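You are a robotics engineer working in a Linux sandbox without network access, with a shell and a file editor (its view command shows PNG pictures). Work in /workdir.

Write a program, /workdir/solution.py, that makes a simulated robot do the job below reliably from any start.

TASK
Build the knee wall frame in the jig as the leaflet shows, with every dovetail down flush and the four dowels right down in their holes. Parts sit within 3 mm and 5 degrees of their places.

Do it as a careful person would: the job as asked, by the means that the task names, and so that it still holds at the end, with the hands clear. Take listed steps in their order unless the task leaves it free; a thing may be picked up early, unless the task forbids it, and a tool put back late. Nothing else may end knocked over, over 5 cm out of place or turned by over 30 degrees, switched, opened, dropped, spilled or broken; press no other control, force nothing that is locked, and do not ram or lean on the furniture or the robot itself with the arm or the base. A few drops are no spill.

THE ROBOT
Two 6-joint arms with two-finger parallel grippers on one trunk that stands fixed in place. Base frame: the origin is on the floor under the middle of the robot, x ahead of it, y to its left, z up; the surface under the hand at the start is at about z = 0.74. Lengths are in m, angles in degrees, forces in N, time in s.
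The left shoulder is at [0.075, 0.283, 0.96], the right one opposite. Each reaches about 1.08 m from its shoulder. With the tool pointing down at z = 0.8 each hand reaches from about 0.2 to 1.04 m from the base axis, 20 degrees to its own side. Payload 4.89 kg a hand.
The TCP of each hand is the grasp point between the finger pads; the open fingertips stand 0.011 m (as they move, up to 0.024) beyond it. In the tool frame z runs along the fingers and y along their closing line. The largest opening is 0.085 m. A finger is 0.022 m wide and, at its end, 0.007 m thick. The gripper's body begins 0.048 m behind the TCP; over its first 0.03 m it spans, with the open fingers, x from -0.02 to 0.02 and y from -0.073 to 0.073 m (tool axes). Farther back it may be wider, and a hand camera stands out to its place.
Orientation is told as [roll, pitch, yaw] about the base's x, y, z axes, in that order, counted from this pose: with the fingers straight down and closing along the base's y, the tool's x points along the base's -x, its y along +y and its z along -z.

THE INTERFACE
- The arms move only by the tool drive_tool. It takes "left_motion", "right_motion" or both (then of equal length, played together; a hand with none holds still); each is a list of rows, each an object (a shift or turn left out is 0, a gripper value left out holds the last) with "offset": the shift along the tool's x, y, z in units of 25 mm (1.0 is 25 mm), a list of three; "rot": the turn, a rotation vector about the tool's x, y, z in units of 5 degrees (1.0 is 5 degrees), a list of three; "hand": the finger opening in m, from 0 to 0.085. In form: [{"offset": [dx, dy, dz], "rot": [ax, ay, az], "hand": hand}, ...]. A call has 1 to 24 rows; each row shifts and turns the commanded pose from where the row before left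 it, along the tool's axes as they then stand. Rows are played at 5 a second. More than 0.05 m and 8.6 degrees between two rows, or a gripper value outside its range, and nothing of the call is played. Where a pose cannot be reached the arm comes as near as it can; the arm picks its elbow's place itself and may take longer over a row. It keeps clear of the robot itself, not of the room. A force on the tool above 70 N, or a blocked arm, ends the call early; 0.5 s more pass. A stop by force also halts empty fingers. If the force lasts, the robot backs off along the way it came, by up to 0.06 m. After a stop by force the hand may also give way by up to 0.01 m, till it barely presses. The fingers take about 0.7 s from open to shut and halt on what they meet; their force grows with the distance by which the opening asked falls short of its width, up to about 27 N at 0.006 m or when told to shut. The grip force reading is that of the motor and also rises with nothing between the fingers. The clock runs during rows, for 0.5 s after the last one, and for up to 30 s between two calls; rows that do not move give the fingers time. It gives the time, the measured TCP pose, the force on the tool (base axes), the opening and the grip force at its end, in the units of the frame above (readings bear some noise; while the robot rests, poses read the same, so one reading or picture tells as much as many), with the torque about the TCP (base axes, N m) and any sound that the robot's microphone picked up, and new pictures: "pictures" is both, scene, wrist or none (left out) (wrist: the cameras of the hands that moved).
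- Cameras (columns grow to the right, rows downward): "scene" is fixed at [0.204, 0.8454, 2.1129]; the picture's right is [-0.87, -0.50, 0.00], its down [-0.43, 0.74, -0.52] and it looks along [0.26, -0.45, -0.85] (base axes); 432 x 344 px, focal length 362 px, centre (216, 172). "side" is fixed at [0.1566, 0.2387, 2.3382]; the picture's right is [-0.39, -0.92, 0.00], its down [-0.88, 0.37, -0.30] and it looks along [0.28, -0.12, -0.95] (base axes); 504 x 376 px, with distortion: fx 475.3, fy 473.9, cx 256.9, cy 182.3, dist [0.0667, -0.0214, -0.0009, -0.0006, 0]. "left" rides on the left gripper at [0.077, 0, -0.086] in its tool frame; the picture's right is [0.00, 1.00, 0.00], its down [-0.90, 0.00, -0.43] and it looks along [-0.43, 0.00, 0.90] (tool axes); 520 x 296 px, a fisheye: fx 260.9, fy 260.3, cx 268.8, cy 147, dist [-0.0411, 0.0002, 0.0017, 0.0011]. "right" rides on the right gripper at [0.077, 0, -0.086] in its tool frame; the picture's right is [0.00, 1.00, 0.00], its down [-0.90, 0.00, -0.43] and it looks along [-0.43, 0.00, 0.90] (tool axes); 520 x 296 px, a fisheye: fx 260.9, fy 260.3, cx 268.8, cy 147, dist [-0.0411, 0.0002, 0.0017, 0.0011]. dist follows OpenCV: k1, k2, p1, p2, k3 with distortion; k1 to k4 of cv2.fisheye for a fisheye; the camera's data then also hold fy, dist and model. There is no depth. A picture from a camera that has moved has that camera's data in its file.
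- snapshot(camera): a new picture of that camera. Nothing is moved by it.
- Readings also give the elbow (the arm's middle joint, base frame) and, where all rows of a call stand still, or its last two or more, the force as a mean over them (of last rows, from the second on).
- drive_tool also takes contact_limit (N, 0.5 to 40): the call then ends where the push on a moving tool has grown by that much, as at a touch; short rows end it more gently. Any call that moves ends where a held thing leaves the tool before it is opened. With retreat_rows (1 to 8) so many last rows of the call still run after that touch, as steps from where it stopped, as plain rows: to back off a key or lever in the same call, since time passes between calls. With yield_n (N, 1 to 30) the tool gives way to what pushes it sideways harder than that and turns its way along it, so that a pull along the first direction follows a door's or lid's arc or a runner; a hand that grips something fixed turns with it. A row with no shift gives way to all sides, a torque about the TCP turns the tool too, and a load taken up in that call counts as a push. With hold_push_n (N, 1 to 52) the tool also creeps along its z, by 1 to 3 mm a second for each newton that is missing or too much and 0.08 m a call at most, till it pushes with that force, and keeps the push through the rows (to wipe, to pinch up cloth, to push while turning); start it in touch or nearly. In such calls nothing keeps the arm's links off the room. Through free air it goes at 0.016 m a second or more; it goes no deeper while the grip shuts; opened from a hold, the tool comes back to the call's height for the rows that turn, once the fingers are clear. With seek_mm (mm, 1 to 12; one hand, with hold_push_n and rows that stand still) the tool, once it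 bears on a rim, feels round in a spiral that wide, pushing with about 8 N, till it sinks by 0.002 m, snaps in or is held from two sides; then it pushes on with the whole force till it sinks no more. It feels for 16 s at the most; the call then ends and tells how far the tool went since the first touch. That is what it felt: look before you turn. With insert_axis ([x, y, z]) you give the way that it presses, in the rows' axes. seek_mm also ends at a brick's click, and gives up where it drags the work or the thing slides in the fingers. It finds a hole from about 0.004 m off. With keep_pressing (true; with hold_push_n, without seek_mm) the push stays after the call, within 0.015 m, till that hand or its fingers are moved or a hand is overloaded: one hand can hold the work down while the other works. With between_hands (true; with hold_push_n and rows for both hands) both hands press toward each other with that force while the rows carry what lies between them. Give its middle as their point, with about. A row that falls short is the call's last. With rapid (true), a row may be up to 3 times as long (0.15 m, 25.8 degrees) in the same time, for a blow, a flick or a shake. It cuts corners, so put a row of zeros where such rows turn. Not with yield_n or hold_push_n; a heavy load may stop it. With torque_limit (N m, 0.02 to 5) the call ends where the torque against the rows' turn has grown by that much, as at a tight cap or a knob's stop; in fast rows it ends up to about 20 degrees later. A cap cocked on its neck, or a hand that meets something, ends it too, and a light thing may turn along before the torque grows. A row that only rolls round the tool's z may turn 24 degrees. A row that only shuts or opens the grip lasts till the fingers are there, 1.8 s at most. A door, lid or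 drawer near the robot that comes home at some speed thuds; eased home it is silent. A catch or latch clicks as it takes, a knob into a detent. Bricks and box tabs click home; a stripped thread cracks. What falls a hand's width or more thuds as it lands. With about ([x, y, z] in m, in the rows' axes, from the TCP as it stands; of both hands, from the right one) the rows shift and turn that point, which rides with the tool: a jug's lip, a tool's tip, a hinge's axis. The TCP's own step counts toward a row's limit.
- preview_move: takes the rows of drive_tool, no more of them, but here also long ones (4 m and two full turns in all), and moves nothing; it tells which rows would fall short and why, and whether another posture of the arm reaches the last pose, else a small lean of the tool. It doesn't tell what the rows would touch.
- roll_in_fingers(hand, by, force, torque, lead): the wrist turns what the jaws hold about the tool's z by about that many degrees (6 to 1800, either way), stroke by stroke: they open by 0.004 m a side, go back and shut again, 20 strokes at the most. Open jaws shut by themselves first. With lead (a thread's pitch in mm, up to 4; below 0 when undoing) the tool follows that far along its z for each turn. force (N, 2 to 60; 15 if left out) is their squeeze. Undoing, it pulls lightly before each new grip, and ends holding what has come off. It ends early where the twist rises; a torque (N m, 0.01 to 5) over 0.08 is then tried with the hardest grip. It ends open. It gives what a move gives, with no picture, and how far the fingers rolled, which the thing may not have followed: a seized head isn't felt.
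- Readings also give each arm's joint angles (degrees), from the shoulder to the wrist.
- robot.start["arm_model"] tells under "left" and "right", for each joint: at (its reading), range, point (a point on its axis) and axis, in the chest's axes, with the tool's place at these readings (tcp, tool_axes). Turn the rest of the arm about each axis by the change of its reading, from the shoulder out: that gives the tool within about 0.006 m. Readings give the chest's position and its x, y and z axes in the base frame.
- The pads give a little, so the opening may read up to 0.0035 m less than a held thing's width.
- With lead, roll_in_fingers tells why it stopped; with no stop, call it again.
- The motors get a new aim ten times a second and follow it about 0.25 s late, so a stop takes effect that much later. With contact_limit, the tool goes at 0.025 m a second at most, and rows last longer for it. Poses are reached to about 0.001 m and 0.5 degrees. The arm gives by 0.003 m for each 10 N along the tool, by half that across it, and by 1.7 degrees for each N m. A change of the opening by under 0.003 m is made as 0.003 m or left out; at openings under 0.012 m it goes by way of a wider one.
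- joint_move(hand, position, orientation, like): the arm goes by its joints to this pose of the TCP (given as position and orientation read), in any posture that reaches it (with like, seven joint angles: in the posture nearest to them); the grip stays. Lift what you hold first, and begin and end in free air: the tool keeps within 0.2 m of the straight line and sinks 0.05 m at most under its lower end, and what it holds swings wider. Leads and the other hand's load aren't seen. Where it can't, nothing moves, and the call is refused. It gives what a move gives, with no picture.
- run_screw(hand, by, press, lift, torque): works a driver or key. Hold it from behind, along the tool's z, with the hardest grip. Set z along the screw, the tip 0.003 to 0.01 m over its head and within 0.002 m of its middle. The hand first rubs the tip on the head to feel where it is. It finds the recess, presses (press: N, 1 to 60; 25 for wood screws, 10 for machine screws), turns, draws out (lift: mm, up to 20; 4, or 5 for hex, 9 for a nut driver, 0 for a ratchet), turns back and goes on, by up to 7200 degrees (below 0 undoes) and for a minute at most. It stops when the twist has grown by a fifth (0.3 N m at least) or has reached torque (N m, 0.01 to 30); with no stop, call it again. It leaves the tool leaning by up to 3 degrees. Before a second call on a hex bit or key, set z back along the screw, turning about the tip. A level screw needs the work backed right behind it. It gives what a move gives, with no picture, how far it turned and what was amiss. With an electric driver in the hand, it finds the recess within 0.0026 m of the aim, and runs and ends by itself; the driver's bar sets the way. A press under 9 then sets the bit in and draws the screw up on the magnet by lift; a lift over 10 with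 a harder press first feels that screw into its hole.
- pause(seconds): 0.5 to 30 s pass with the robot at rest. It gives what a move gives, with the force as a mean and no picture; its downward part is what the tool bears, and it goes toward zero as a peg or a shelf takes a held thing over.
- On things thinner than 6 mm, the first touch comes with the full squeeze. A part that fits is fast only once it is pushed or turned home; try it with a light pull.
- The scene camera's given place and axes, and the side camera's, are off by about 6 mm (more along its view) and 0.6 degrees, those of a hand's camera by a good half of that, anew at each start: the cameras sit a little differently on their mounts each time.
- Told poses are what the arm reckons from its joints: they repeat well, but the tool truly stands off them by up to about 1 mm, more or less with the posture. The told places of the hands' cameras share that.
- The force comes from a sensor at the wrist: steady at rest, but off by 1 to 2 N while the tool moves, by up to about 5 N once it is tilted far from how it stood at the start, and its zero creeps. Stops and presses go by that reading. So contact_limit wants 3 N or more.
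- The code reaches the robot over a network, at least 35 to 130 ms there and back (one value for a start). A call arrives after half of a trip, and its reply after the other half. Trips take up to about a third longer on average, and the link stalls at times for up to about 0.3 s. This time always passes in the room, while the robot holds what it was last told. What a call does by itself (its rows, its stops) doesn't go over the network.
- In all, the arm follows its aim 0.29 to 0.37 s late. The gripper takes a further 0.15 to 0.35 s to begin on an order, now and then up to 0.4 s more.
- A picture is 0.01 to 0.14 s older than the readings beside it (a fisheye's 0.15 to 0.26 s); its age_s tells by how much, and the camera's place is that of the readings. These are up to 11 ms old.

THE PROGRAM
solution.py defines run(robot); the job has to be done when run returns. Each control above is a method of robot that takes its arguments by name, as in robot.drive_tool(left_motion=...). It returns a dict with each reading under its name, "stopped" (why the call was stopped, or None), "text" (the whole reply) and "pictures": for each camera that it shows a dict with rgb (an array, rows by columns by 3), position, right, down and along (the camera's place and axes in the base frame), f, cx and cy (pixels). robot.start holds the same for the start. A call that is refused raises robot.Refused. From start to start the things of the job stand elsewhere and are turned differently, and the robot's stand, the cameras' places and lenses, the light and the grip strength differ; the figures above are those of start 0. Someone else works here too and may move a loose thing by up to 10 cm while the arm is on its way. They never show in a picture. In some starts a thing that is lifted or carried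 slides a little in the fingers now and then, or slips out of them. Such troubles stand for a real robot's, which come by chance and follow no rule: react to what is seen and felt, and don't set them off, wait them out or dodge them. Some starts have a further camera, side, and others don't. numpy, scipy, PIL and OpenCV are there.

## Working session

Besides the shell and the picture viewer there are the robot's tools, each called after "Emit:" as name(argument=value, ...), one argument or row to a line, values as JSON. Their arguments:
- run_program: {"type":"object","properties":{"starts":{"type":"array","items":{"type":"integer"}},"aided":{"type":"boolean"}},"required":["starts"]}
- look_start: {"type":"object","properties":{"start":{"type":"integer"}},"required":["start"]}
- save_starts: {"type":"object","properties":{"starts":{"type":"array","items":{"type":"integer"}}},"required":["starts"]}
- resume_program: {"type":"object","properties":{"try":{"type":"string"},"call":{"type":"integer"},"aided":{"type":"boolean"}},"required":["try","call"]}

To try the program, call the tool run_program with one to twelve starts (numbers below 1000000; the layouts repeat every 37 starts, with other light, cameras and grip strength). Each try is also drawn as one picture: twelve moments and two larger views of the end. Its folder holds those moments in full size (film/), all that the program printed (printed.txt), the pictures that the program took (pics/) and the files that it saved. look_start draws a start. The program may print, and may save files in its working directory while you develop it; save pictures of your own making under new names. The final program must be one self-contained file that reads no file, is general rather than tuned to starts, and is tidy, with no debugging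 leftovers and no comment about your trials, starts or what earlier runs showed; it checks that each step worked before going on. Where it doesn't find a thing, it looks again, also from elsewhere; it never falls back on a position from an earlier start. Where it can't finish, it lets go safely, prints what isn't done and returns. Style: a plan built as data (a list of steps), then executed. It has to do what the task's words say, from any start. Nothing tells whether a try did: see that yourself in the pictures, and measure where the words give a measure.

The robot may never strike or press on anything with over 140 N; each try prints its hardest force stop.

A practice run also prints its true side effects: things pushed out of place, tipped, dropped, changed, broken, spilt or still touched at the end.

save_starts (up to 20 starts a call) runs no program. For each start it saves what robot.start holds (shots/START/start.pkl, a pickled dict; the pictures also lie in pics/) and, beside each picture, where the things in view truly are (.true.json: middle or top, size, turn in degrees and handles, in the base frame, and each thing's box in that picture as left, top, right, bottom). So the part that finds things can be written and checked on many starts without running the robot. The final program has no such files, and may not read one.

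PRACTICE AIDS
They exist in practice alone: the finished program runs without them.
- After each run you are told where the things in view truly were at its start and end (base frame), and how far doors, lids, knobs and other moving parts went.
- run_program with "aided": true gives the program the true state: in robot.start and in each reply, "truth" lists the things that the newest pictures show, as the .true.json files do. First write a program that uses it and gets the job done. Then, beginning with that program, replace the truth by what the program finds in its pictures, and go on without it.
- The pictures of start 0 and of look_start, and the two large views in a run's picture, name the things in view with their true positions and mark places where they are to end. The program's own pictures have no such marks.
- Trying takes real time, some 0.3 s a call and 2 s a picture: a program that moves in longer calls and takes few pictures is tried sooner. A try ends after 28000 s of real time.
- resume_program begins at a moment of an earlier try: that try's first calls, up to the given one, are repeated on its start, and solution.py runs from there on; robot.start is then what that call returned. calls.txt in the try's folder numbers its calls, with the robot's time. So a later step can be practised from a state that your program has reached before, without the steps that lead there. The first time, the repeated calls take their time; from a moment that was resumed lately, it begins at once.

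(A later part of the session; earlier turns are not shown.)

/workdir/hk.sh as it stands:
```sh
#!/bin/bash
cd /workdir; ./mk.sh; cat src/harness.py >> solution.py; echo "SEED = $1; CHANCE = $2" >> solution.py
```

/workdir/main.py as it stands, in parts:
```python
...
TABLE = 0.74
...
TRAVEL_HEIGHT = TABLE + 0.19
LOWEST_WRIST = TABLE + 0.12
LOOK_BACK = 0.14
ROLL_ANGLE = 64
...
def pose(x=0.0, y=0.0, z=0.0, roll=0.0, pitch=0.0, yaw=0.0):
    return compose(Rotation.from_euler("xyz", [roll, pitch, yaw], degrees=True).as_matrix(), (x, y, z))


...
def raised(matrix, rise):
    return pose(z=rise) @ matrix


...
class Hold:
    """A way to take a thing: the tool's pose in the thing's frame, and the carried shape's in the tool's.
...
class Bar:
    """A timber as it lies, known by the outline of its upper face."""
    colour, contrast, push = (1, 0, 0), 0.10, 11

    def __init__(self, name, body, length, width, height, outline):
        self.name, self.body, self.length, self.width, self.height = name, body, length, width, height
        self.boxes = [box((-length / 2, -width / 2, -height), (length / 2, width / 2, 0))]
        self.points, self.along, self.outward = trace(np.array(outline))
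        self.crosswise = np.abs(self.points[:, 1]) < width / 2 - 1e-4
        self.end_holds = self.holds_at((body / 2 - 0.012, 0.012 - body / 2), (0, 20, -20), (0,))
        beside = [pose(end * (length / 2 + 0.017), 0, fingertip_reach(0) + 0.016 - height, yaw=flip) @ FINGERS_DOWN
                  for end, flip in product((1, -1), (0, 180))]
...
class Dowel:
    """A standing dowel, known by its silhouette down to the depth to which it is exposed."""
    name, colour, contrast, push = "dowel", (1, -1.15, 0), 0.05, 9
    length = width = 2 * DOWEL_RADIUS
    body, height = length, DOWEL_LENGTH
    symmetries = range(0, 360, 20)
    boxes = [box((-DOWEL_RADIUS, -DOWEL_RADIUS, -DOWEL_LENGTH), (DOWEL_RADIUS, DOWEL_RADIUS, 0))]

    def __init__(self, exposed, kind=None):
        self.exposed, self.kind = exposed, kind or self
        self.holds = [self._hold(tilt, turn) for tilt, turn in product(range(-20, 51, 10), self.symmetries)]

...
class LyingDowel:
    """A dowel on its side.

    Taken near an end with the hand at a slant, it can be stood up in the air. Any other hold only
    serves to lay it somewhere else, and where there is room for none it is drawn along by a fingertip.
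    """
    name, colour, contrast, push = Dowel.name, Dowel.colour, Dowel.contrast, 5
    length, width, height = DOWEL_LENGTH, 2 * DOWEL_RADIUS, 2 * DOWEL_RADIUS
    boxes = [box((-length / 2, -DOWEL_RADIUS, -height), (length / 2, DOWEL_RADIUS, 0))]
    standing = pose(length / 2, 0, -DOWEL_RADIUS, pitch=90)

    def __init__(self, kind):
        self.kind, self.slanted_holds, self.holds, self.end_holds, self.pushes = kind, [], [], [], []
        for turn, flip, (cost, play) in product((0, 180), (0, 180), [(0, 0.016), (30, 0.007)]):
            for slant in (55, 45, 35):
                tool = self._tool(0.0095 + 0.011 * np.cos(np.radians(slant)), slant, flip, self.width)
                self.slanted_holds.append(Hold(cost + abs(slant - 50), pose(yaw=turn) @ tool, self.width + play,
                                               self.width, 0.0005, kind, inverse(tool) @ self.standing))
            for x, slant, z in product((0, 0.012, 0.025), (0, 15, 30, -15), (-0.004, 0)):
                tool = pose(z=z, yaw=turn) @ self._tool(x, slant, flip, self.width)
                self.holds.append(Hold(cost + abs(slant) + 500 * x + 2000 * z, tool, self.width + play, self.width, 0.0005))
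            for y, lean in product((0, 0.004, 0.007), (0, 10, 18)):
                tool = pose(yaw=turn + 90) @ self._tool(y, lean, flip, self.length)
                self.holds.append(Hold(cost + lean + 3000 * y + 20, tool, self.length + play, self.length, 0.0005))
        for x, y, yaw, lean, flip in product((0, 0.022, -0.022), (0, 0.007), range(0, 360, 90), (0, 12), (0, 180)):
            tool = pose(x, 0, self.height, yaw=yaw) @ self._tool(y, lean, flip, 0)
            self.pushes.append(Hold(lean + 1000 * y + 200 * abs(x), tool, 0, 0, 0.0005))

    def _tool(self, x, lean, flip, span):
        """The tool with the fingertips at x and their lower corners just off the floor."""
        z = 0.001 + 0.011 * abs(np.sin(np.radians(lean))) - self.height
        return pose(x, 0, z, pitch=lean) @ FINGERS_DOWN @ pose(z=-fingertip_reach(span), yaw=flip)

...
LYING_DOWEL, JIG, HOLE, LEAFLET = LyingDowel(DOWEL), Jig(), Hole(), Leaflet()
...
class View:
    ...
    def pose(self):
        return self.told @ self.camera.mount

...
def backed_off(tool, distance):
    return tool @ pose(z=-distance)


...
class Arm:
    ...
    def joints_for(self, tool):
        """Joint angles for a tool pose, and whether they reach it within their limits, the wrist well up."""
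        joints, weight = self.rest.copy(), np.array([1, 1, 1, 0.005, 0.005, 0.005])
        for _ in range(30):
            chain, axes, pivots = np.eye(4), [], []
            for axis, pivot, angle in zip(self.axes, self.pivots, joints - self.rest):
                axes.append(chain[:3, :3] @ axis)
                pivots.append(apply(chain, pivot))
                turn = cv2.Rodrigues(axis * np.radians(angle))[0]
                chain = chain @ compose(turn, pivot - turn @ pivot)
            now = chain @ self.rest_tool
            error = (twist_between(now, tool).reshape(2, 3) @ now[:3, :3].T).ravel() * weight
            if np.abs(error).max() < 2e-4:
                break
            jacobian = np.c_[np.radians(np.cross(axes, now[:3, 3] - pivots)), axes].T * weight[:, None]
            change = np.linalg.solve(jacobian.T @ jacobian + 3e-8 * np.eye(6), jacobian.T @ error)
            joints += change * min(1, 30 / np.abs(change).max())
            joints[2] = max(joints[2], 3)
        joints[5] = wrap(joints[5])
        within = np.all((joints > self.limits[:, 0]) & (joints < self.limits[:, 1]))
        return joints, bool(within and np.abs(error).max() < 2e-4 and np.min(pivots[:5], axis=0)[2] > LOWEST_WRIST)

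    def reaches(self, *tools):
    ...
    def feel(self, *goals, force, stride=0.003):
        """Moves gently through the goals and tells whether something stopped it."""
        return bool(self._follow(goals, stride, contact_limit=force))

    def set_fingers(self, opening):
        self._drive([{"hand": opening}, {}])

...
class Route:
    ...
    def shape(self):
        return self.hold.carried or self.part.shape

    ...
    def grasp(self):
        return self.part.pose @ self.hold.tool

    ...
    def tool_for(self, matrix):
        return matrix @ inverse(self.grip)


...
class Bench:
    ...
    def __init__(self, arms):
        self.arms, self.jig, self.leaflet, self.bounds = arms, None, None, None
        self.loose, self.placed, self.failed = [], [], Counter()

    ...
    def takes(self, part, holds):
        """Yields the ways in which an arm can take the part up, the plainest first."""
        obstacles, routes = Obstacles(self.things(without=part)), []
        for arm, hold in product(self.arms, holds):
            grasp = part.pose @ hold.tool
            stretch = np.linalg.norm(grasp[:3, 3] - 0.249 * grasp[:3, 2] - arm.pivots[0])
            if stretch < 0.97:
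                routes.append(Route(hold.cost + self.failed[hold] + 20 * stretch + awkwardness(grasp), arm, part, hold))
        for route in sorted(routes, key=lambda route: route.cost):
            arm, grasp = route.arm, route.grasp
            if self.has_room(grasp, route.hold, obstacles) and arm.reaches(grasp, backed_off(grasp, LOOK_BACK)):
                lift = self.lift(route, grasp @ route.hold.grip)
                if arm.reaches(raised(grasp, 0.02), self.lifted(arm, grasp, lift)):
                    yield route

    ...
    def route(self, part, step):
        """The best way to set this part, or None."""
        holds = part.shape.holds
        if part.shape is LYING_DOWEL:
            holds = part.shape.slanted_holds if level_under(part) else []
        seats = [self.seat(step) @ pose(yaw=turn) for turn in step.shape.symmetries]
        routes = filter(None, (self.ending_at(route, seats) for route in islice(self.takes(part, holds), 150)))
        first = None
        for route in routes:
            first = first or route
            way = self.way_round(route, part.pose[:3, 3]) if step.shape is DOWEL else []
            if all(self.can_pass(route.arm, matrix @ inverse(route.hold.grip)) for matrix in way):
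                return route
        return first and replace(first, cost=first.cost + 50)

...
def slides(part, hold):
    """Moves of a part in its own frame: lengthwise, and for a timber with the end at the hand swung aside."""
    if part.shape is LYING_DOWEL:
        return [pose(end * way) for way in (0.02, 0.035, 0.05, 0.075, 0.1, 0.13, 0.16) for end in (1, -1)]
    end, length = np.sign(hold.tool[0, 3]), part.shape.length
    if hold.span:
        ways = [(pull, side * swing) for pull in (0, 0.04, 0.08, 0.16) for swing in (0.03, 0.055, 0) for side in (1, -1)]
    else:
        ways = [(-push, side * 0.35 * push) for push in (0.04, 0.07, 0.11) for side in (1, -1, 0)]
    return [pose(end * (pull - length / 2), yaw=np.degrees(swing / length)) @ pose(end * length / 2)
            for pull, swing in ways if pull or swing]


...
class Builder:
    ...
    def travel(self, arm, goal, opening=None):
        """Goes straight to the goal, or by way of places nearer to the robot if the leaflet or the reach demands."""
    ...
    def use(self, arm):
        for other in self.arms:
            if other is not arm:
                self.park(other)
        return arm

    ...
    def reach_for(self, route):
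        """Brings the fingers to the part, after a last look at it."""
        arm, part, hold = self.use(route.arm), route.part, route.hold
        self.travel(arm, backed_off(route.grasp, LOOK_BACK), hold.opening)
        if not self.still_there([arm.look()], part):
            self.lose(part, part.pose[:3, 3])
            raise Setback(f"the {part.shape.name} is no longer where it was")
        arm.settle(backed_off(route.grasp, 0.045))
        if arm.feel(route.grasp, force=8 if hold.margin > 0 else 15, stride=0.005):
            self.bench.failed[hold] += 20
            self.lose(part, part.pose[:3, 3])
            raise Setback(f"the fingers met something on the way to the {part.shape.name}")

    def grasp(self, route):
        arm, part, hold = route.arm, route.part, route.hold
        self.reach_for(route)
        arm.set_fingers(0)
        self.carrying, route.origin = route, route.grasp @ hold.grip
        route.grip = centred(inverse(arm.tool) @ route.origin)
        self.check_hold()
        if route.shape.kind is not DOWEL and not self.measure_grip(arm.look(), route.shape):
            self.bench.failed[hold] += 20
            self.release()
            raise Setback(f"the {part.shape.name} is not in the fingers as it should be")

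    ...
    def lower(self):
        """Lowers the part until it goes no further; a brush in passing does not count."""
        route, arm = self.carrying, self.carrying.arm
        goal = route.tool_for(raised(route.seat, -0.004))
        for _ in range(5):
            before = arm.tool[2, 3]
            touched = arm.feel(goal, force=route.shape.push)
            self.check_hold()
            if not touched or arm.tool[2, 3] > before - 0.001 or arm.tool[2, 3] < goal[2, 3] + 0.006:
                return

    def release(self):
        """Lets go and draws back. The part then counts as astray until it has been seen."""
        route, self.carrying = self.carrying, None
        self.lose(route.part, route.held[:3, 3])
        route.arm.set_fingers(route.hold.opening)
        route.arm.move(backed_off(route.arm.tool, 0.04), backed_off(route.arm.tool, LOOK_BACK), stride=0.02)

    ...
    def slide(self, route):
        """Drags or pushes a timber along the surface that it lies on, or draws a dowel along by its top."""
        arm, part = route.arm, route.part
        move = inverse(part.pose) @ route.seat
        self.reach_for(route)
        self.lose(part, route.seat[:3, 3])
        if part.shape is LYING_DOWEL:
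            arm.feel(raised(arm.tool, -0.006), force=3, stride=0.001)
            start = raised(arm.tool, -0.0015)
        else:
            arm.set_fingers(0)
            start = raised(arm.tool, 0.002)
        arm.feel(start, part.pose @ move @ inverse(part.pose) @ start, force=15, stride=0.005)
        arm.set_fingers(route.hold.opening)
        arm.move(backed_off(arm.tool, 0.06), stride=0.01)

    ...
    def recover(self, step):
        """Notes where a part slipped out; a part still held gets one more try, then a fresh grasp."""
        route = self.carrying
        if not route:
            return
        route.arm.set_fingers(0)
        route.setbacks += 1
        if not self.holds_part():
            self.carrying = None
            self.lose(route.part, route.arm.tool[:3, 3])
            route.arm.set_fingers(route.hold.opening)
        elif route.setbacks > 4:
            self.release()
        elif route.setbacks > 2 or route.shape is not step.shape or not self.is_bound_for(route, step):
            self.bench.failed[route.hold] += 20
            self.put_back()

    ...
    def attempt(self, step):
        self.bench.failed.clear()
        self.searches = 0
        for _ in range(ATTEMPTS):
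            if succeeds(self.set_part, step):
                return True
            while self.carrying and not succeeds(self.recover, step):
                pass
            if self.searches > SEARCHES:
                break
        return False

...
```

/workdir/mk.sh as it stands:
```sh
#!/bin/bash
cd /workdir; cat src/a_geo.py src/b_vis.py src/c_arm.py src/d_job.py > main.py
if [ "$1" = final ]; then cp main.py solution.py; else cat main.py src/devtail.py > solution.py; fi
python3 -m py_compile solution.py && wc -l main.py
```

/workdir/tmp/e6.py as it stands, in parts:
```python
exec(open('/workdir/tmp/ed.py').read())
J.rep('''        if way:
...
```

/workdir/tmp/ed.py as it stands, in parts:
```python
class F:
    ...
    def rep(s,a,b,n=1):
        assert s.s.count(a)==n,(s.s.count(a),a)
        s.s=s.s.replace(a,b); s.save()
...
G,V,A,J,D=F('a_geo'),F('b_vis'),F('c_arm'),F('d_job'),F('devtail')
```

```bash
cd /workdir; cat tmp/ed.py; cat > tmp/e7.py <<'EOF'
exec(open('/workdir/tmp/ed.py').read())
G.rep('''LOWEST_WRIST = TABLE + 0.12
''', '''HAND_LENGTH, LOWEST_WRIST, NEAREST_WRIST = 0.249, TABLE + 0.12, 0.28
''')
G.rep('''    serves to lay it somewhere else, and where there is room for none it is drawn along by a fingertip.
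''', '''    serves to lay it somewhere else, and where there is room for none it is pushed along by its end.
''')
G.rep('''        for x, y, yaw, lean, flip in product((0, 0.022, -0.022), (0, 0.007), range(0, 360, 90), (0, 12), (0, 180)):
            tool = pose(x, 0, self.height, yaw=yaw) @ self._tool(y, lean, flip, 0)
            self.pushes.append(Hold(lean + 1000 * y + 200 * abs(x), tool, 0, 0, 0.0005))
''', '''        for turn, y, z, yaw in product((0, 180), (0, 0.005, -0.005), (0.001, 0.005), range(0, 360, 90)):
            tool = pose(yaw=turn) @ pose(self.length / 2 + 0.016, y, z, yaw=yaw) @ self._tool(0, 0, 0, 0)
            self.pushes.append(Hold(2000 * (abs(y) + z), tool, 0, 0, 0.0005))
''')
G.rep('''    name, colour, contrast, push = Dowel.name, Dowel.colour, Dowel.contrast, 5
''', '''    name, colour, contrast, push, sink = Dowel.name, Dowel.colour, Dowel.contrast, 5, -0.002
''')
G.rep('''    name, colour, contrast, push = "dowel", (1, -1.15, 0), 0.05, 9
''', '''    name, colour, contrast, push, sink = "dowel", (1, -1.15, 0), 0.05, 9, 0.004
''')
G.rep('''    colour, contrast, push = (1, 0, 0), 0.10, 11
''', '''    colour, contrast, push, sink = (1, 0, 0), 0.10, 11, 0.004
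''')
A.rep('''        """Joint angles for a tool pose, and whether they reach it within their limits, the wrist well up."""''',
      '''        """Joint angles for a tool pose, and whether they reach it with the wrist clear of table and trunk."""''')
A.rep('''        return joints, bool(within and np.abs(error).max() < 2e-4 and np.min(pivots[:5], axis=0)[2] > LOWEST_WRIST)
''', '''        clear = np.min(pivots[:5], axis=0)[2] > LOWEST_WRIST and backed_off(tool, HAND_LENGTH)[0, 3] > NEAREST_WRIST
        return joints, bool(within and clear and np.abs(error).max() < 2e-4)
''')
J.rep('''np.linalg.norm(grasp[:3, 3] - 0.249 * grasp[:3, 2] - arm.pivots[0])''', '''np.linalg.norm(backed_off(grasp, HAND_LENGTH)[:3, 3] - arm.pivots[0])''')
J.rep('''    if part.shape is LYING_DOWEL:
        return [pose(end * way) for way in (0.02, 0.035, 0.05, 0.075, 0.1, 0.13, 0.16) for end in (1, -1)]
    end, length = np.sign(hold.tool[0, 3]), part.shape.length
''', '''    end, length = np.sign(hold.tool[0, 3]), part.shape.length
    if part.shape is LYING_DOWEL:
        return [pose(-end * push) for push in (0.02, 0.035, 0.05, 0.075, 0.1, 0.13, 0.16)]
''')
J.rep('''        """Drags or pushes a timber along the surface that it lies on, or draws a dowel along by its top."""''',
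      '''        """Drags or pushes a part along the surface that it lies on."""''')
J.rep('''        if part.shape is LYING_DOWEL:
            arm.feel(raised(arm.tool, -0.006), force=3, stride=0.001)
            start = raised(arm.tool, -0.0015)
        else:
            arm.set_fingers(0)
            start = raised(arm.tool, 0.002)
''', '''        arm.set_fingers(0)
        start = raised(arm.tool, 0.002 * bool(route.hold.span))
''')
J.rep('''        goal = route.tool_for(raised(route.seat, -0.004))
''', '''        goal = route.tool_for(raised(route.seat, -route.shape.sink))
''')
J.rep('''        if arm.feel(route.grasp, force=8 if hold.margin > 0 else 15, stride=0.005):
            self.bench.failed[hold] += 20
            self.lose''', '''        if arm.feel(route.grasp, force=8 if hold.margin > 0 else 15, stride=0.005):
            self.lose''')
J.rep('''        arm, part, hold = self.use(route.arm), route.part, route.hold
        self.travel(''', '''        arm, part, hold = self.use(route.arm), route.part, route.hold
        self.bench.tried[arm, hold] += 20
        self.travel(''')
J.rep('''            self.bench.failed[hold] += 20
            self.release()''', '''            self.release()''')
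J.rep('''            self.bench.failed[route.hold] += 20
''', '')
J.rep('self.failed[hold]', 'self.tried[arm, hold]')
J.rep('self.loose, self.placed, self.failed = [], [], Counter()', 'self.loose, self.placed, self.tried = [], [], Counter()')
J.rep('self.bench.failed.clear()', 'self.bench.tried.clear()')
EOF
python3 tmp/e7.py; grep -n "failed" src/*.py; ./mk.sh; cat tmp/t3.py | head -60
```

```text
class F:
    def __init__(s,n): s.p=f'/workdir/src/{n}.py'; s.s=open(s.p).read()
    def rep(s,a,b,n=1):
        assert s.s.count(a)==n,(s.s.count(a),a)
        s.s=s.s.replace(a,b); s.save()
    def between(s,a,b,new):
        assert s.s.count(a)==1,a
        i=s.s.index(a); j=s.s.index(b,i); s.s=s.s[:i]+new+s.s[j:]; s.save()
    def save(s): open(s.p,'w').write(s.s)
G,V,A,J,D=F('a_geo'),F('b_vis'),F('c_arm'),F('d_job'),F('devtail')
1810 main.py
import sys,pickle,time
sys.path.insert(0,'/workdir/tmp')
exec(open('/workdir/main.py').read())
from lay import truth
class R: pass
NM={s.name.split()[-1] if s is NOGGING else s.name:s for s in (PLATE, END_STUD, JAMB_STUD, HATCH_RAIL, NOGGING, JACK_STUD)}
def setup(s,rng,lf=(0.30,0.22)):
    r=R(); r.start=pickle.load(open(f'/workdir/shots/{s}/start.pkl','rb')); b=Builder(r,build_plan()); T=truth(s); B=b.bench
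    d=min([t['centre'] for t in T if 'dowel' in t['name']],key=lambda c:c[1]); B.jig=Thing(JIG,pose(d[0]-0.27,d[1]+0.198,FRAME_TOP))
    B.leaflet=Thing(LEAFLET, B.jig.pose@pose(*lf,TABLE-FRAME_TOP))
    B.loose+=[Thing(RACKED_DOWEL,pose(d[0],d[1]+0.045*k,0.81)) for k in range(4)]
    for t in T:
        if 'dowel' in t['name']: pass
        else: B.loose.append(Thing([v for k,v in NM.items() if k in t['name']][0],pose(*t['centre'][:2],0.803,yaw=t['yaw']+180*rng.integers(2))))
    covered = np.vstack([apply(B.jig.pose, JIG.points)] + [footprint(part) for part in B.loose])
    B.bounds = covered[:, :2].min(axis=0), covered[:, :2].max(axis=0)
    return b,B
if __name__=='__main__':
  rng=np.random.default_rng(int(sys.argv[1]))
  for s in range(int(sys.argv[2]),37,int(sys.argv[3])):
    b,B=setup(s,rng,(0.26,0.20) if len(sys.argv)>4 else (0.30,0.22)); out=[]; t0=time.time()
    while b.todo:
        st=b.todo[0]
        ro=b.choose(st,[p for p in B.loose if p.shape.kind is st.shape])
        if ro:
            B.loose.remove(ro.part); yaw,lean=yaw_and_lean(ro.grasp)
            if ro.hold.cost>10 or ro.cost>500: out.append(f'{st.shape.name[:4]}:{ro.arm.name[0]} c{ro.hold.cost:.0f} l{lean[0]:.0f},{lean[1]:.0f}'+(' TWIN' if ro.cost>500 else ''))
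        else: out.append('FAIL '+str(st))
        B.placed.append(Thing(st.shape,B.seat(st))); b.todo.pop(0)
    print(s,round(time.time()-t0),'|'.join(out))
```

```bash
cd /workdir; (timeout 550 python3 tmp/t3.py 1 0 2 > tmp/o0.txt &  timeout 550 python3 tmp/t3.py 1 1 2 > tmp/o1.txt; wait); sort -n tmp/o0.txt tmp/o1.txt | cut -c1-200
```

```text
0 14 
1 2 
2 26 dowe:l c20 l0,-20|dowe:l c20 l-0,-20
3 35 dowe:r c20 l0,-20
4 9 
5 38 dowe:r c30 l-0,30
6 41 nogg:r c102 l0,50|dowe:r c20 l0,-20
7 13 
8 16 dowe:l c20 l0,-20
9 4 
10 20 wall:r c25 l0,-0|dowe:r c20 l0,-20
11 10 end :l c25 l0,-0
12 12 end :l c25 l0,-0
13 23 dowe:l c20 l0,-20|dowe:l c20 l-0,-20
14 11 nogg:r c128 l17,-20
15 35 jack:l c60 l-10,-0|dowe:r c30 l-0,30
16 9 wall:l c25 l-0,-0
17 6 end :r c25 l0,-0
18 10 
19 33 end :r c25 l0,-0|dowe:r c30 l-0,30
20 16 
21 19 nogg:r c20 l0,-20|dowe:l c20 l0,-20|dowe:l c20 l-0,-20
22 17 nogg:r c40 l0,40
23 12 
24 4 
25 17 
26 12 
27 11 
28 16 
29 9 nogg:r c20 l0,-20
30 17 dowe:l c20 l0,-20
31 8 
32 12 
33 7 
34 26 dowe:r c20 l0,-20
35 5 wall:r c25 l0,-0
36 7 end :r c25 l0,-0|nogg:r c30 l-0,30
```

```bash
cd /workdir; ./hk.sh 1 "{DOWEL:0.9, None:0}"
```

```text
1810 main.py
```

Emit:
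run_program(
  starts=[6,14,22,24,30,2,5,13,26,27],
  aided=true,
)

```text
start 6: the program ran to its end; ended at 975 s after 446 calls; force stops 0; side effects: none; picture: runs/016_start6/film.png
truly, at the start (base frame, m): wall plate middle [0.697, 0.254, 0.772], turned -180.0 degrees; wall plate middle [0.677, -0.352, 0.772], turned 1.0 degrees; end stud middle [0.63, 0.42, 0.772], turned 0.0 degrees; end stud middle [0.598, -0.425, 0.772], turned -3.0 degrees; jamb stud middle [0.694, 0.34, 0.772], turned -8.0 degrees; jamb stud middle [0.631, -0.508, 0.772], turned 2.0 degrees; hatch rail middle [0.542, 0.483, 0.772], turned -176.0 degrees; hatch rail middle [0.695, -0.627, 0.772], turned 4.0 degrees; dovetailed nogging middle [0.76, 0.519, 0.771], turned 27.0 degrees; dovetailed nogging middle [1.096, -0.267, 0.771], turned 44.0 degrees; jack stud middle [0.893, 0.543, 0.771], turned -79.0 degrees; jack stud middle [0.508, -0.594, 0.771], turned 19.0 degrees; locating dowel middle [0.945, -0.113, 0.777], turned -90.0 degrees; locating dowel middle [0.945, -0.158, 0.777], turned -90.0 degrees; locating dowel middle [0.945, -0.203, 0.777], turned -90.0 degrees; locating dowel middle [0.945, -0.248, 0.777], turned -90.0 degrees
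truly, at the end (base frame, m): wall plate middle [0.494, -0.05, 0.784], turned -90.0 degrees; wall plate middle [0.856, -0.05, 0.784], turned 90.0 degrees; end stud middle [0.674, 0.171, 0.784], turned 0.0 degrees; end stud middle [0.675, -0.271, 0.784], turned 180.0 degrees; jamb stud middle [0.674, 0.051, 0.784], turned 0.0 degrees; jamb stud middle [0.675, -0.151, 0.784], turned 180.0 degrees; hatch rail middle [0.585, 0.567, 0.772], turned -177.0 degrees; hatch rail middle [0.695, -0.627, 0.772], turned 4.0 degrees; dovetailed nogging middle [0.774, 0.538, 0.759], turned 0.0 degrees; dovetailed nogging middle [0.675, -0.21, 0.783], turned -90.0 degrees; jack stud middle [0.893, 0.543, 0.771], turned -79.0 degrees; jack stud middle [0.508, -0.594, 0.771], turned 19.0 degrees; locating dowel middle [0.945, -0.113, 0.777], turned -90.0 degrees; locating dowel middle [0.945, -0.158, 0.777], turned -90.0 degrees; locating dowel middle [0.945, -0.203, 0.777], turned -90.0 degrees; locating dowel middle [0.945, -0.248, 0.777], turned -90.0 degrees
Setback: the nogging did not go right down.
Setback: the left arm was stopped: stopped in row 5 (left hand): the held thing left the tool; the commanded p
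Setback: the nogging is no longer where it was.
Setback: the nogging is not in the fingers.
Setback: the nogging is not in the fingers as it should be.
Setback: the nogging cannot be got ready.
GAVE UP nogging at (+0.000, +0.161) in the jig

start 14: the program ran to its end; ended at 1155 s after 533 calls; force stops 0; side effects: none; picture: runs/016_start14/film.png
truly, at the start (base frame, m): wall plate middle [0.656, 0.407, 0.772], turned -2.0 degrees; wall plate middle [0.631, -0.192, 0.772], turned -1.0 degrees; end stud middle [0.592, 0.575, 0.772], turned 1.0 degrees; end stud middle [0.573, -0.273, 0.772], turned -6.0 degrees; jamb stud middle [0.625, 0.492, 0.772], turned -3.0 degrees; jamb stud middle [0.688, -0.362, 0.772], turned 3.0 degrees; hatch rail middle [0.5, 0.643, 0.772], turned 0.0 degrees; hatch rail middle [0.783, -0.467, 0.772], turned 155.0 degrees; dovetailed nogging middle [0.588, 0.715, 0.771], turned -15.0 degrees; dovetailed nogging middle [1.028, -0.164, 0.771], turned 131.0 degrees; jack stud middle [0.768, 0.673, 0.771], turned -109.0 degrees; jack stud middle [0.5, -0.499, 0.771], turned 138.0 degrees; locating dowel middle [0.895, 0.037, 0.777], turned -90.0 degrees; locating dowel middle [0.895, -0.008, 0.777], turned -90.0 degrees; locating dowel middle [0.895, -0.053, 0.777], turned -90.0 degrees; locating dowel middle [0.895, -0.098, 0.777], turned -90.0 degrees
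truly, at the end (base frame, m): wall plate middle [0.806, 0.1, 0.784], turned 90.0 degrees; wall plate middle [0.444, 0.1, 0.784], turned -90.0 degrees; end stud middle [0.625, 0.321, 0.784], turned 0.0 degrees; end stud middle [0.626, -0.121, 0.784], turned -180.0 degrees; jamb stud middle [0.624, 0.201, 0.784], turned 0.0 degrees; jamb stud middle [0.624, -0.001, 0.784], turned -180.0 degrees; hatch rail middle [0.537, 0.1, 0.784], turned -90.0 degrees; hatch rail middle [0.712, 0.1, 0.784], turned 90.0 degrees; dovetailed nogging middle [0.625, 0.262, 0.783], turned -90.0 degrees; dovetailed nogging middle [0.625, -0.061, 0.783], turned 91.0 degrees; jack stud middle [0.758, 0.1, 0.783], turned -180.0 degrees; jack stud middle [0.49, 0.099, 0.783], turned -180.0 degrees; locating dowel middle [0.814, 0.262, 0.807], turned -90.0 degrees; locating dowel middle [0.436, -0.062, 0.807], turned -110.0 degrees; locating dowel middle [0.863, -0.097, 0.767], turned 32.0 degrees
Setback: the right arm was stopped: stopped in row 3 (right hand): the held thing left the tool; the commanded
Setback: no dowel is to be seen.
GAVE UP dowel at (-0.189, +0.161) in the jig

start 22: the program ran to its end; ended at 1513 s after 705 calls; force stops 0; side effects: none; picture: runs/016_start22/film.png
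truly, at the start (base frame, m): wall plate middle [0.565, 0.319, 0.772], turned 176.0 degrees; wall plate middle [0.614, -0.301, 0.772], turned 3.0 degrees; end stud middle [0.498, 0.475, 0.772], turned -1.0 degrees; end stud middle [0.497, -0.376, 0.772], turned 3.0 degrees; jamb stud middle [0.555, 0.401, 0.772], turned -1.0 degrees; jamb stud middle [0.553, -0.473, 0.772], turned 6.0 degrees; hatch rail middle [0.419, 0.575, 0.772], turned 161.0 degrees; hatch rail middle [0.59, -0.585, 0.772], turned -178.0 degrees; dovetailed nogging middle [0.784, 0.483, 0.771], turned -78.0 degrees; dovetailed nogging middle [0.987, -0.388, 0.771], turned -102.0 degrees; jack stud middle [0.635, 0.577, 0.771], turned 17.0 degrees; jack stud middle [0.397, -0.615, 0.771], turned -146.0 degrees; locating dowel middle [0.845, -0.063, 0.777], turned -90.0 degrees; locating dowel middle [0.845, -0.108, 0.777], turned -90.0 degrees; locating dowel middle [0.845, -0.153, 0.777], turned -90.0 degrees; locating dowel middle [0.845, -0.198, 0.777], turned -90.0 degrees
truly, at the end (base frame, m): wall plate middle [0.394, 0.0, 0.784], turned -90.0 degrees; wall plate middle [0.756, 0.0, 0.784], turned 90.0 degrees; end stud middle [0.575, 0.221, 0.784], turned 0.0 degrees; end stud middle [0.574, -0.221, 0.784], turned -180.0 degrees; jamb stud middle [0.574, 0.101, 0.784], turned 0.0 degrees; jamb stud middle [0.574, -0.101, 0.784], turned -180.0 degrees; hatch rail middle [0.662, 0.0, 0.784], turned 90.0 degrees; hatch rail middle [0.487, 0.0, 0.784], turned -90.0 degrees; dovetailed nogging middle [0.575, 0.161, 0.783], turned -90.0 degrees; dovetailed nogging middle [0.574, -0.162, 0.783], turned -90.0 degrees; jack stud middle [0.709, 0.0, 0.783], turned 0.0 degrees; jack stud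 middle [0.44, 0.0, 0.783], turned -180.0 degrees; locating dowel middle [0.765, 0.161, 0.807], turned 13.0 degrees; locating dowel middle [0.801, -0.16, 0.768], turned -84.0 degrees; locating dowel middle [0.764, -0.161, 0.807], turned -102.0 degrees; locating dowel middle [0.385, -0.161, 0.807], turned 1.0 degrees
Setback: the dowel is not seen in its place.
Setback: the dowel did not go right down.
Setback: there is no way to take the dowel from where it lies.
GAVE UP dowel at (-0.189, +0.161) in the jig

start 24: the program ran to its end; ended at 968 s after 457 calls; force stops 0; side effects: none; picture: runs/016_start24/film.png
truly, at the start (base frame, m): wall plate middle [0.525, 0.467, 0.772], turned 177.0 degrees; wall plate middle [0.642, -0.163, 0.772], turned 6.0 degrees; end stud middle [0.443, 0.62, 0.772], turned -1.0 degrees; end stud middle [0.48, -0.247, 0.772], turned 0.0 degrees; jamb stud middle [0.462, 0.557, 0.772], turned 1.0 degrees; jamb stud middle [0.517, -0.308, 0.772], turned 1.0 degrees; hatch rail middle [0.408, 0.723, 0.772], turned 2.0 degrees; hatch rail middle [0.688, -0.432, 0.772], turned -148.0 degrees; dovetailed nogging middle [0.734, 0.684, 0.771], turned 3.0 degrees; dovetailed nogging middle [0.83, -0.287, 0.771], turned 46.0 degrees; jack stud middle [0.766, 0.592, 0.771], turned -86.0 degrees; jack stud middle [0.36, -0.402, 0.771], turned -122.0 degrees; locating dowel middle [0.795, 0.087, 0.777], turned -90.0 degrees; locating dowel middle [0.795, 0.042, 0.777], turned -90.0 degrees; locating dowel middle [0.795, -0.003, 0.777], turned -90.0 degrees; locating dowel middle [0.795, -0.048, 0.777], turned -90.0 degrees
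truly, at the end (base frame, m): wall plate middle [0.344, 0.15, 0.784], turned -90.0 degrees; wall plate middle [0.706, 0.15, 0.784], turned 90.0 degrees; end stud middle [0.525, 0.371, 0.784], turned 0.0 degrees; end stud middle [0.525, -0.071, 0.784], turned 180.0 degrees; jamb stud middle [0.525, 0.251, 0.784], turned 0.0 degrees; jamb stud middle [0.525, 0.049, 0.784], turned -180.0 degrees; hatch rail middle [0.613, 0.15, 0.784], turned 90.0 degrees; hatch rail middle [0.437, 0.15, 0.784], turned -90.0 degrees; dovetailed nogging middle [0.525, 0.311, 0.783], turned -90.0 degrees; dovetailed nogging middle [0.525, -0.011, 0.783], turned -90.0 degrees; jack stud middle [0.659, 0.15, 0.783], turned 0.0 degrees; jack stud middle [0.39, 0.151, 0.783], turned -180.0 degrees; locating dowel middle [0.714, 0.311, 0.807], turned -170.0 degrees; locating dowel middle [0.767, 0.032, 0.746], turned -2.0 degrees; locating dowel middle [0.715, -0.011, 0.807], turned -90.0 degrees; locating dowel middle [0.336, -0.011, 0.807], turned -90.0 degrees
Setback: there is no way to take the dowel from where it lies.
GAVE UP dowel at (-0.189, +0.161) in the jig

start 30: the program ran to its end; ended at 1232 s after 588 calls; force stops 0; side effects: none; picture: runs/016_start30/film.png
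truly, at the start (base frame, m): wall plate middle [0.634, 0.365, 0.772], turned 174.0 degrees; wall plate middle [0.683, -0.269, 0.772], turned -1.0 degrees; end stud middle [0.574, 0.561, 0.772], turned 0.0 degrees; end stud middle [0.534, -0.351, 0.772], turned 174.0 degrees; jamb stud middle [0.588, 0.472, 0.772], turned -2.0 degrees; jamb stud middle [0.58, -0.42, 0.772], turned 0.0 degrees; hatch rail middle [0.502, 0.658, 0.772], turned 10.0 degrees; hatch rail middle [0.863, -0.523, 0.772], turned 170.0 degrees; dovetailed nogging middle [0.675, 0.655, 0.771], turned -150.0 degrees; dovetailed nogging middle [0.94, -0.378, 0.771], turned 50.0 degrees; jack stud middle [0.886, 0.553, 0.771], turned -50.0 degrees; jack stud middle [0.615, -0.534, 0.771], turned -155.0 degrees; locating dowel middle [0.895, -0.013, 0.777], turned -90.0 degrees; locating dowel middle [0.895, -0.058, 0.777], turned -90.0 degrees; locating dowel middle [0.895, -0.103, 0.777], turned -90.0 degrees; locating dowel middle [0.895, -0.148, 0.777], turned -90.0 degrees
truly, at the end (base frame, m): wall plate middle [0.444, 0.05, 0.784], turned -90.0 degrees; wall plate middle [0.806, 0.05, 0.784], turned 90.0 degrees; end stud middle [0.625, 0.271, 0.784], turned 0.0 degrees; end stud middle [0.625, -0.171, 0.784], turned -180.0 degrees; jamb stud middle [0.625, 0.151, 0.784], turned 0.0 degrees; jamb stud middle [0.625, -0.051, 0.784], turned -180.0 degrees; hatch rail middle [0.537, 0.05, 0.784], turned -90.0 degrees; hatch rail middle [0.712, 0.05, 0.784], turned 90.0 degrees; dovetailed nogging middle [0.625, 0.211, 0.783], turned 90.0 degrees; dovetailed nogging middle [0.625, -0.111, 0.783], turned -90.0 degrees; jack stud middle [0.759, 0.05, 0.783], turned 0.0 degrees; jack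 stud middle [0.49, 0.05, 0.783], turned -180.0 degrees; locating dowel middle [0.557, 0.35, 0.746], turned -102.0 degrees; locating dowel middle [0.814, -0.111, 0.807], turned -110.0 degrees; locating dowel middle [0.814, 0.211, 0.807], turned -42.0 degrees; locating dowel middle [0.436, -0.111, 0.807], turned -171.0 degrees
Setback: the wall plate is not seen in its place.
Setback: the dowel is not in the fingers.
Setback: the right arm does not get to its goal.
GAVE UP dowel at (-0.189, +0.161) in the jig

start 2: the program ran to its end; ended at 1108 s after 512 calls; force stops 0; side effects: none; picture: runs/016_start2/film.png
truly, at the start (base frame, m): wall plate middle [0.636, 0.307, 0.772], turned -179.0 degrees; wall plate middle [0.606, -0.323, 0.772], turned 1.0 degrees; end stud middle [0.529, 0.465, 0.772], turned 5.0 degrees; end stud middle [0.552, -0.387, 0.772], turned -3.0 degrees; jamb stud middle [0.569, 0.375, 0.772], turned 4.0 degrees; jamb stud middle [0.589, -0.463, 0.772], turned 3.0 degrees; hatch rail middle [0.552, 0.614, 0.772], turned -1.0 degrees; hatch rail middle [0.651, -0.595, 0.772], turned -178.0 degrees; dovetailed nogging middle [0.737, 0.602, 0.771], turned 135.0 degrees; dovetailed nogging middle [0.855, -0.467, 0.771], turned -14.0 degrees; jack stud middle [0.86, 0.571, 0.771], turned 73.0 degrees; jack stud middle [0.455, -0.578, 0.771], turned 124.0 degrees; locating dowel middle [0.895, -0.063, 0.777], turned -90.0 degrees; locating dowel middle [0.895, -0.108, 0.777], turned -90.0 degrees; locating dowel middle [0.895, -0.153, 0.777], turned -90.0 degrees; locating dowel middle [0.895, -0.198, 0.777], turned -90.0 degrees
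truly, at the end (base frame, m): wall plate middle [0.806, 0.0, 0.784], turned 90.0 degrees; wall plate middle [0.444, 0.001, 0.784], turned -90.0 degrees; end stud middle [0.625, 0.221, 0.784], turned 0.0 degrees; end stud middle [0.625, -0.221, 0.784], turned 180.0 degrees; jamb stud middle [0.625, 0.101, 0.784], turned 0.0 degrees; jamb stud middle [0.625, -0.101, 0.784], turned 180.0 degrees; hatch rail middle [0.537, 0.001, 0.784], turned -90.0 degrees; hatch rail middle [0.713, 0.0, 0.784], turned 90.0 degrees; dovetailed nogging middle [0.625, 0.161, 0.783], turned -90.0 degrees; dovetailed nogging middle [0.625, -0.161, 0.783], turned 90.0 degrees; jack stud middle [0.759, 0.0, 0.783], turned 0.0 degrees; jack stud middle [0.49, 0.001, 0.783], turned -180.0 degrees; locating dowel middle [0.814, -0.161, 0.807], turned -109.0 degrees; locating dowel middle [0.851, -0.16, 0.768], turned -79.0 degrees; locating dowel middle [0.436, -0.16, 0.807], turned -110.0 degrees; locating dowel middle [0.814, 0.161, 0.807], turned -64.0 degrees
Setback: there is no way to take the dowel from where it lies.
GAVE UP dowel at (-0.189, +0.161) in the jig

start 5: the program ran to its end; ended at 898 s after 417 calls; force stops 0; side effects: none; picture: runs/016_start5/film.png
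truly, at the start (base frame, m): wall plate middle [0.718, 0.3, 0.772], turned 180.0 degrees; wall plate middle [0.753, -0.305, 0.772], turned -4.0 degrees; end stud middle [0.613, 0.453, 0.772], turned -1.0 degrees; end stud middle [0.631, -0.4, 0.772], turned 0.0 degrees; jamb stud middle [0.642, 0.373, 0.772], turned -2.0 degrees; jamb stud middle [0.593, -0.465, 0.772], turned 3.0 degrees; hatch rail middle [0.597, 0.607, 0.772], turned 47.0 degrees; hatch rail middle [0.753, -0.584, 0.772], turned 162.0 degrees; dovetailed nogging middle [0.879, 0.563, 0.771], turned 148.0 degrees; dovetailed nogging middle [0.874, -0.457, 0.771], turned 177.0 degrees; jack stud middle [0.917, 0.417, 0.771], turned -36.0 degrees; jack stud middle [0.559, -0.558, 0.771], turned 111.0 degrees; locating dowel middle [0.945, -0.063, 0.777], turned -90.0 degrees; locating dowel middle [0.945, -0.108, 0.777], turned -90.0 degrees; locating dowel middle [0.945, -0.153, 0.777], turned -90.0 degrees; locating dowel middle [0.945, -0.198, 0.777], turned -90.0 degrees
truly, at the end (base frame, m): wall plate middle [0.494, 0.0, 0.784], turned -90.0 degrees; wall plate middle [0.856, 0.0, 0.784], turned 90.0 degrees; end stud middle [0.674, 0.221, 0.784], turned 0.0 degrees; end stud middle [0.675, -0.222, 0.784], turned 180.0 degrees; jamb stud middle [0.674, 0.101, 0.784], turned 0.0 degrees; jamb stud middle [0.674, -0.101, 0.784], turned -180.0 degrees; hatch rail middle [0.762, -0.001, 0.784], turned 90.0 degrees; hatch rail middle [0.587, 0.0, 0.784], turned -90.0 degrees; dovetailed nogging middle [0.675, 0.161, 0.783], turned 90.0 degrees; dovetailed nogging middle [0.675, -0.161, 0.783], turned 90.0 degrees; jack stud middle [0.809, 0.0, 0.783], turned 0.0 degrees; jack stud middle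 [0.54, 0.0, 0.783], turned -180.0 degrees; locating dowel middle [0.896, -0.113, 0.758], turned -153.0 degrees; locating dowel middle [0.864, -0.161, 0.807], turned -110.0 degrees; locating dowel middle [1.078, -0.097, 0.746], turned -130.0 degrees; locating dowel middle [0.486, -0.161, 0.807], turned -104.0 degrees
Setback: there is no way to take the dowel from where it lies.
GAVE UP dowel at (+0.189, +0.161) in the jig

start 13: the program ran to its end; ended at 905 s after 403 calls; force stops 0; side effects: none; picture: runs/016_start13/film.png
truly, at the start (base frame, m): wall plate middle [0.65, 0.323, 0.772], turned -179.0 degrees; wall plate middle [0.685, -0.335, 0.772], turned 2.0 degrees; end stud middle [0.668, 0.475, 0.772], turned -172.0 degrees; end stud middle [0.58, -0.397, 0.772], turned 0.0 degrees; jamb stud middle [0.58, 0.397, 0.772], turned 0.0 degrees; jamb stud middle [0.615, -0.624, 0.772], turned 5.0 degrees; hatch rail middle [0.516, 0.624, 0.772], turned -180.0 degrees; hatch rail middle [0.743, -0.525, 0.772], turned 12.0 degrees; dovetailed nogging middle [0.685, 0.574, 0.771], turned -8.0 degrees; dovetailed nogging middle [0.905, -0.449, 0.771], turned 4.0 degrees; jack stud middle [0.932, 0.569, 0.771], turned 49.0 degrees; jack stud middle [0.522, -0.508, 0.771], turned -155.0 degrees; locating dowel middle [0.895, -0.063, 0.777], turned -90.0 degrees; locating dowel middle [0.895, -0.108, 0.777], turned -90.0 degrees; locating dowel middle [0.895, -0.153, 0.777], turned -90.0 degrees; locating dowel middle [0.895, -0.198, 0.777], turned -90.0 degrees
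truly, at the end (base frame, m): wall plate middle [0.444, -0.001, 0.784], turned -90.0 degrees; wall plate middle [0.806, -0.001, 0.784], turned 90.0 degrees; end stud middle [0.624, -0.221, 0.784], turned 180.0 degrees; end stud middle [0.624, 0.22, 0.784], turned 0.0 degrees; jamb stud middle [0.624, 0.1, 0.784], turned 0.0 degrees; jamb stud middle [0.624, -0.101, 0.784], turned -180.0 degrees; hatch rail middle [0.537, 0.0, 0.784], turned -90.0 degrees; hatch rail middle [0.712, -0.001, 0.784], turned 90.0 degrees; dovetailed nogging middle [0.625, 0.16, 0.783], turned 90.0 degrees; dovetailed nogging middle [0.625, -0.161, 0.783], turned 90.0 degrees; jack stud middle [0.805, 0.567, 0.781], turned 0.0 degrees; jack stud middle [0.522, -0.508, 0.771], turned -155.0 degrees; locating dowel middle [0.895, -0.063, 0.777], turned -90.0 degrees; locating dowel middle [0.895, -0.108, 0.777], turned -90.0 degrees; locating dowel middle [0.895, -0.153, 0.777], turned -90.0 degrees; locating dowel middle [0.895, -0.198, 0.777], turned -90.0 degrees
Setback: the jack stud did not go right down.
Setback: the jack stud is no longer where it was.
GAVE UP jack stud at (+0.135, +0.000) in the jig

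start 26: the program ran to its end; ended at 848 s after 383 calls; force stops 0; side effects: none; picture: runs/016_start26/film.png
truly, at the start (base frame, m): wall plate middle [0.621, 0.369, 0.772], turned -178.0 degrees; wall plate middle [0.671, -0.255, 0.772], turned 0.0 degrees; end stud middle [0.549, 0.53, 0.772], turned 0.0 degrees; end stud middle [0.497, -0.362, 0.772], turned -7.0 degrees; jamb stud middle [0.502, 0.453, 0.772], turned -4.0 degrees; jamb stud middle [0.529, -0.452, 0.772], turned 1.0 degrees; hatch rail middle [0.443, 0.629, 0.772], turned 0.0 degrees; hatch rail middle [0.759, -0.545, 0.772], turned 177.0 degrees; dovetailed nogging middle [0.694, 0.645, 0.771], turned -133.0 degrees; dovetailed nogging middle [0.899, -0.383, 0.771], turned -98.0 degrees; jack stud middle [0.795, 0.502, 0.771], turned 74.0 degrees; jack stud middle [0.465, -0.557, 0.771], turned -37.0 degrees; locating dowel middle [0.845, -0.013, 0.777], turned -90.0 degrees; locating dowel middle [0.845, -0.058, 0.777], turned -90.0 degrees; locating dowel middle [0.845, -0.103, 0.777], turned -90.0 degrees; locating dowel middle [0.845, -0.148, 0.777], turned -90.0 degrees
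truly, at the end (base frame, m): wall plate middle [0.394, 0.05, 0.784], turned -90.0 degrees; wall plate middle [0.756, 0.05, 0.784], turned 90.0 degrees; end stud middle [0.575, 0.271, 0.784], turned 0.0 degrees; end stud middle [0.575, -0.171, 0.784], turned 180.0 degrees; jamb stud middle [0.574, 0.151, 0.784], turned 0.0 degrees; jamb stud middle [0.575, -0.051, 0.784], turned -180.0 degrees; hatch rail middle [0.487, 0.049, 0.784], turned -90.0 degrees; hatch rail middle [0.662, 0.05, 0.784], turned 90.0 degrees; dovetailed nogging middle [0.575, 0.211, 0.783], turned 90.0 degrees; dovetailed nogging middle [0.575, -0.111, 0.783], turned 90.0 degrees; jack stud middle [0.822, 0.592, 0.771], turned 73.0 degrees; jack stud middle [0.465, -0.557, 0.771], turned -37.0 degrees; locating dowel middle [0.845, -0.013, 0.777], turned -90.0 degrees; locating dowel middle [0.845, -0.058, 0.777], turned -90.0 degrees; locating dowel middle [0.845, -0.103, 0.777], turned -90.0 degrees; locating dowel middle [0.845, -0.148, 0.777], turned -90.0 degrees
Setback: the right arm was stopped: stopped in row 4 (right hand): the held thing left the tool; the commanded
Setback: the hatch rail is not in the fingers.
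Setback: the jack stud did not go right down.
Setback: the left arm does not get to its goal.
Setback: the jack stud did not go right down.
GAVE UP jack stud at (+0.135, +0.000) in the jig

start 27: the program ran to its end; ended at 995 s after 474 calls; force stops 0; side effects: none; picture: runs/016_start27/film.png
truly, at the start (base frame, m): wall plate middle [0.667, 0.467, 0.772], turned -178.0 degrees; wall plate middle [0.63, -0.179, 0.772], turned 1.0 degrees; end stud middle [0.593, 0.626, 0.772], turned 2.0 degrees; end stud middle [0.575, -0.247, 0.772], turned -1.0 degrees; jamb stud middle [0.565, 0.548, 0.772], turned 4.0 degrees; jamb stud middle [0.576, -0.326, 0.772], turned -2.0 degrees; hatch rail middle [0.482, 0.739, 0.772], turned 146.0 degrees; hatch rail middle [0.713, -0.444, 0.772], turned -163.0 degrees; dovetailed nogging middle [0.646, 0.742, 0.771], turned -133.0 degrees; dovetailed nogging middle [0.864, -0.294, 0.771], turned 34.0 degrees; jack stud middle [0.908, 0.69, 0.771], turned -113.0 degrees; jack stud middle [0.492, -0.476, 0.771], turned -155.0 degrees; locating dowel middle [0.895, 0.087, 0.777], turned -90.0 degrees; locating dowel middle [0.895, 0.042, 0.777], turned -90.0 degrees; locating dowel middle [0.895, -0.003, 0.777], turned -90.0 degrees; locating dowel middle [0.895, -0.048, 0.777], turned -90.0 degrees
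truly, at the end (base frame, m): wall plate middle [0.806, 0.151, 0.784], turned 90.0 degrees; wall plate middle [0.444, 0.15, 0.784], turned -90.0 degrees; end stud middle [0.624, 0.371, 0.784], turned 0.0 degrees; end stud middle [0.626, -0.07, 0.784], turned -180.0 degrees; jamb stud middle [0.625, 0.251, 0.784], turned 0.0 degrees; jamb stud middle [0.625, 0.049, 0.784], turned -180.0 degrees; hatch rail middle [0.713, 0.151, 0.784], turned 90.0 degrees; hatch rail middle [0.537, 0.149, 0.784], turned -90.0 degrees; dovetailed nogging middle [0.625, 0.312, 0.783], turned 90.0 degrees; dovetailed nogging middle [0.625, -0.011, 0.783], turned -90.0 degrees; jack stud middle [0.759, 0.15, 0.783], turned -180.0 degrees; jack stud middle [0.49, 0.15, 0.783], turned 180.0 degrees; locating dowel middle [0.872, 0.151, 0.746], turned -16.0 degrees; locating dowel middle [0.815, -0.01, 0.807], turned -81.0 degrees; locating dowel middle [0.437, -0.011, 0.807], turned -110.0 degrees; locating dowel middle [0.814, 0.312, 0.807], turned -45.0 degrees
Setback: there is no way to take the dowel from where it lies.
GAVE UP dowel at (-0.189, +0.161) in the jig
```

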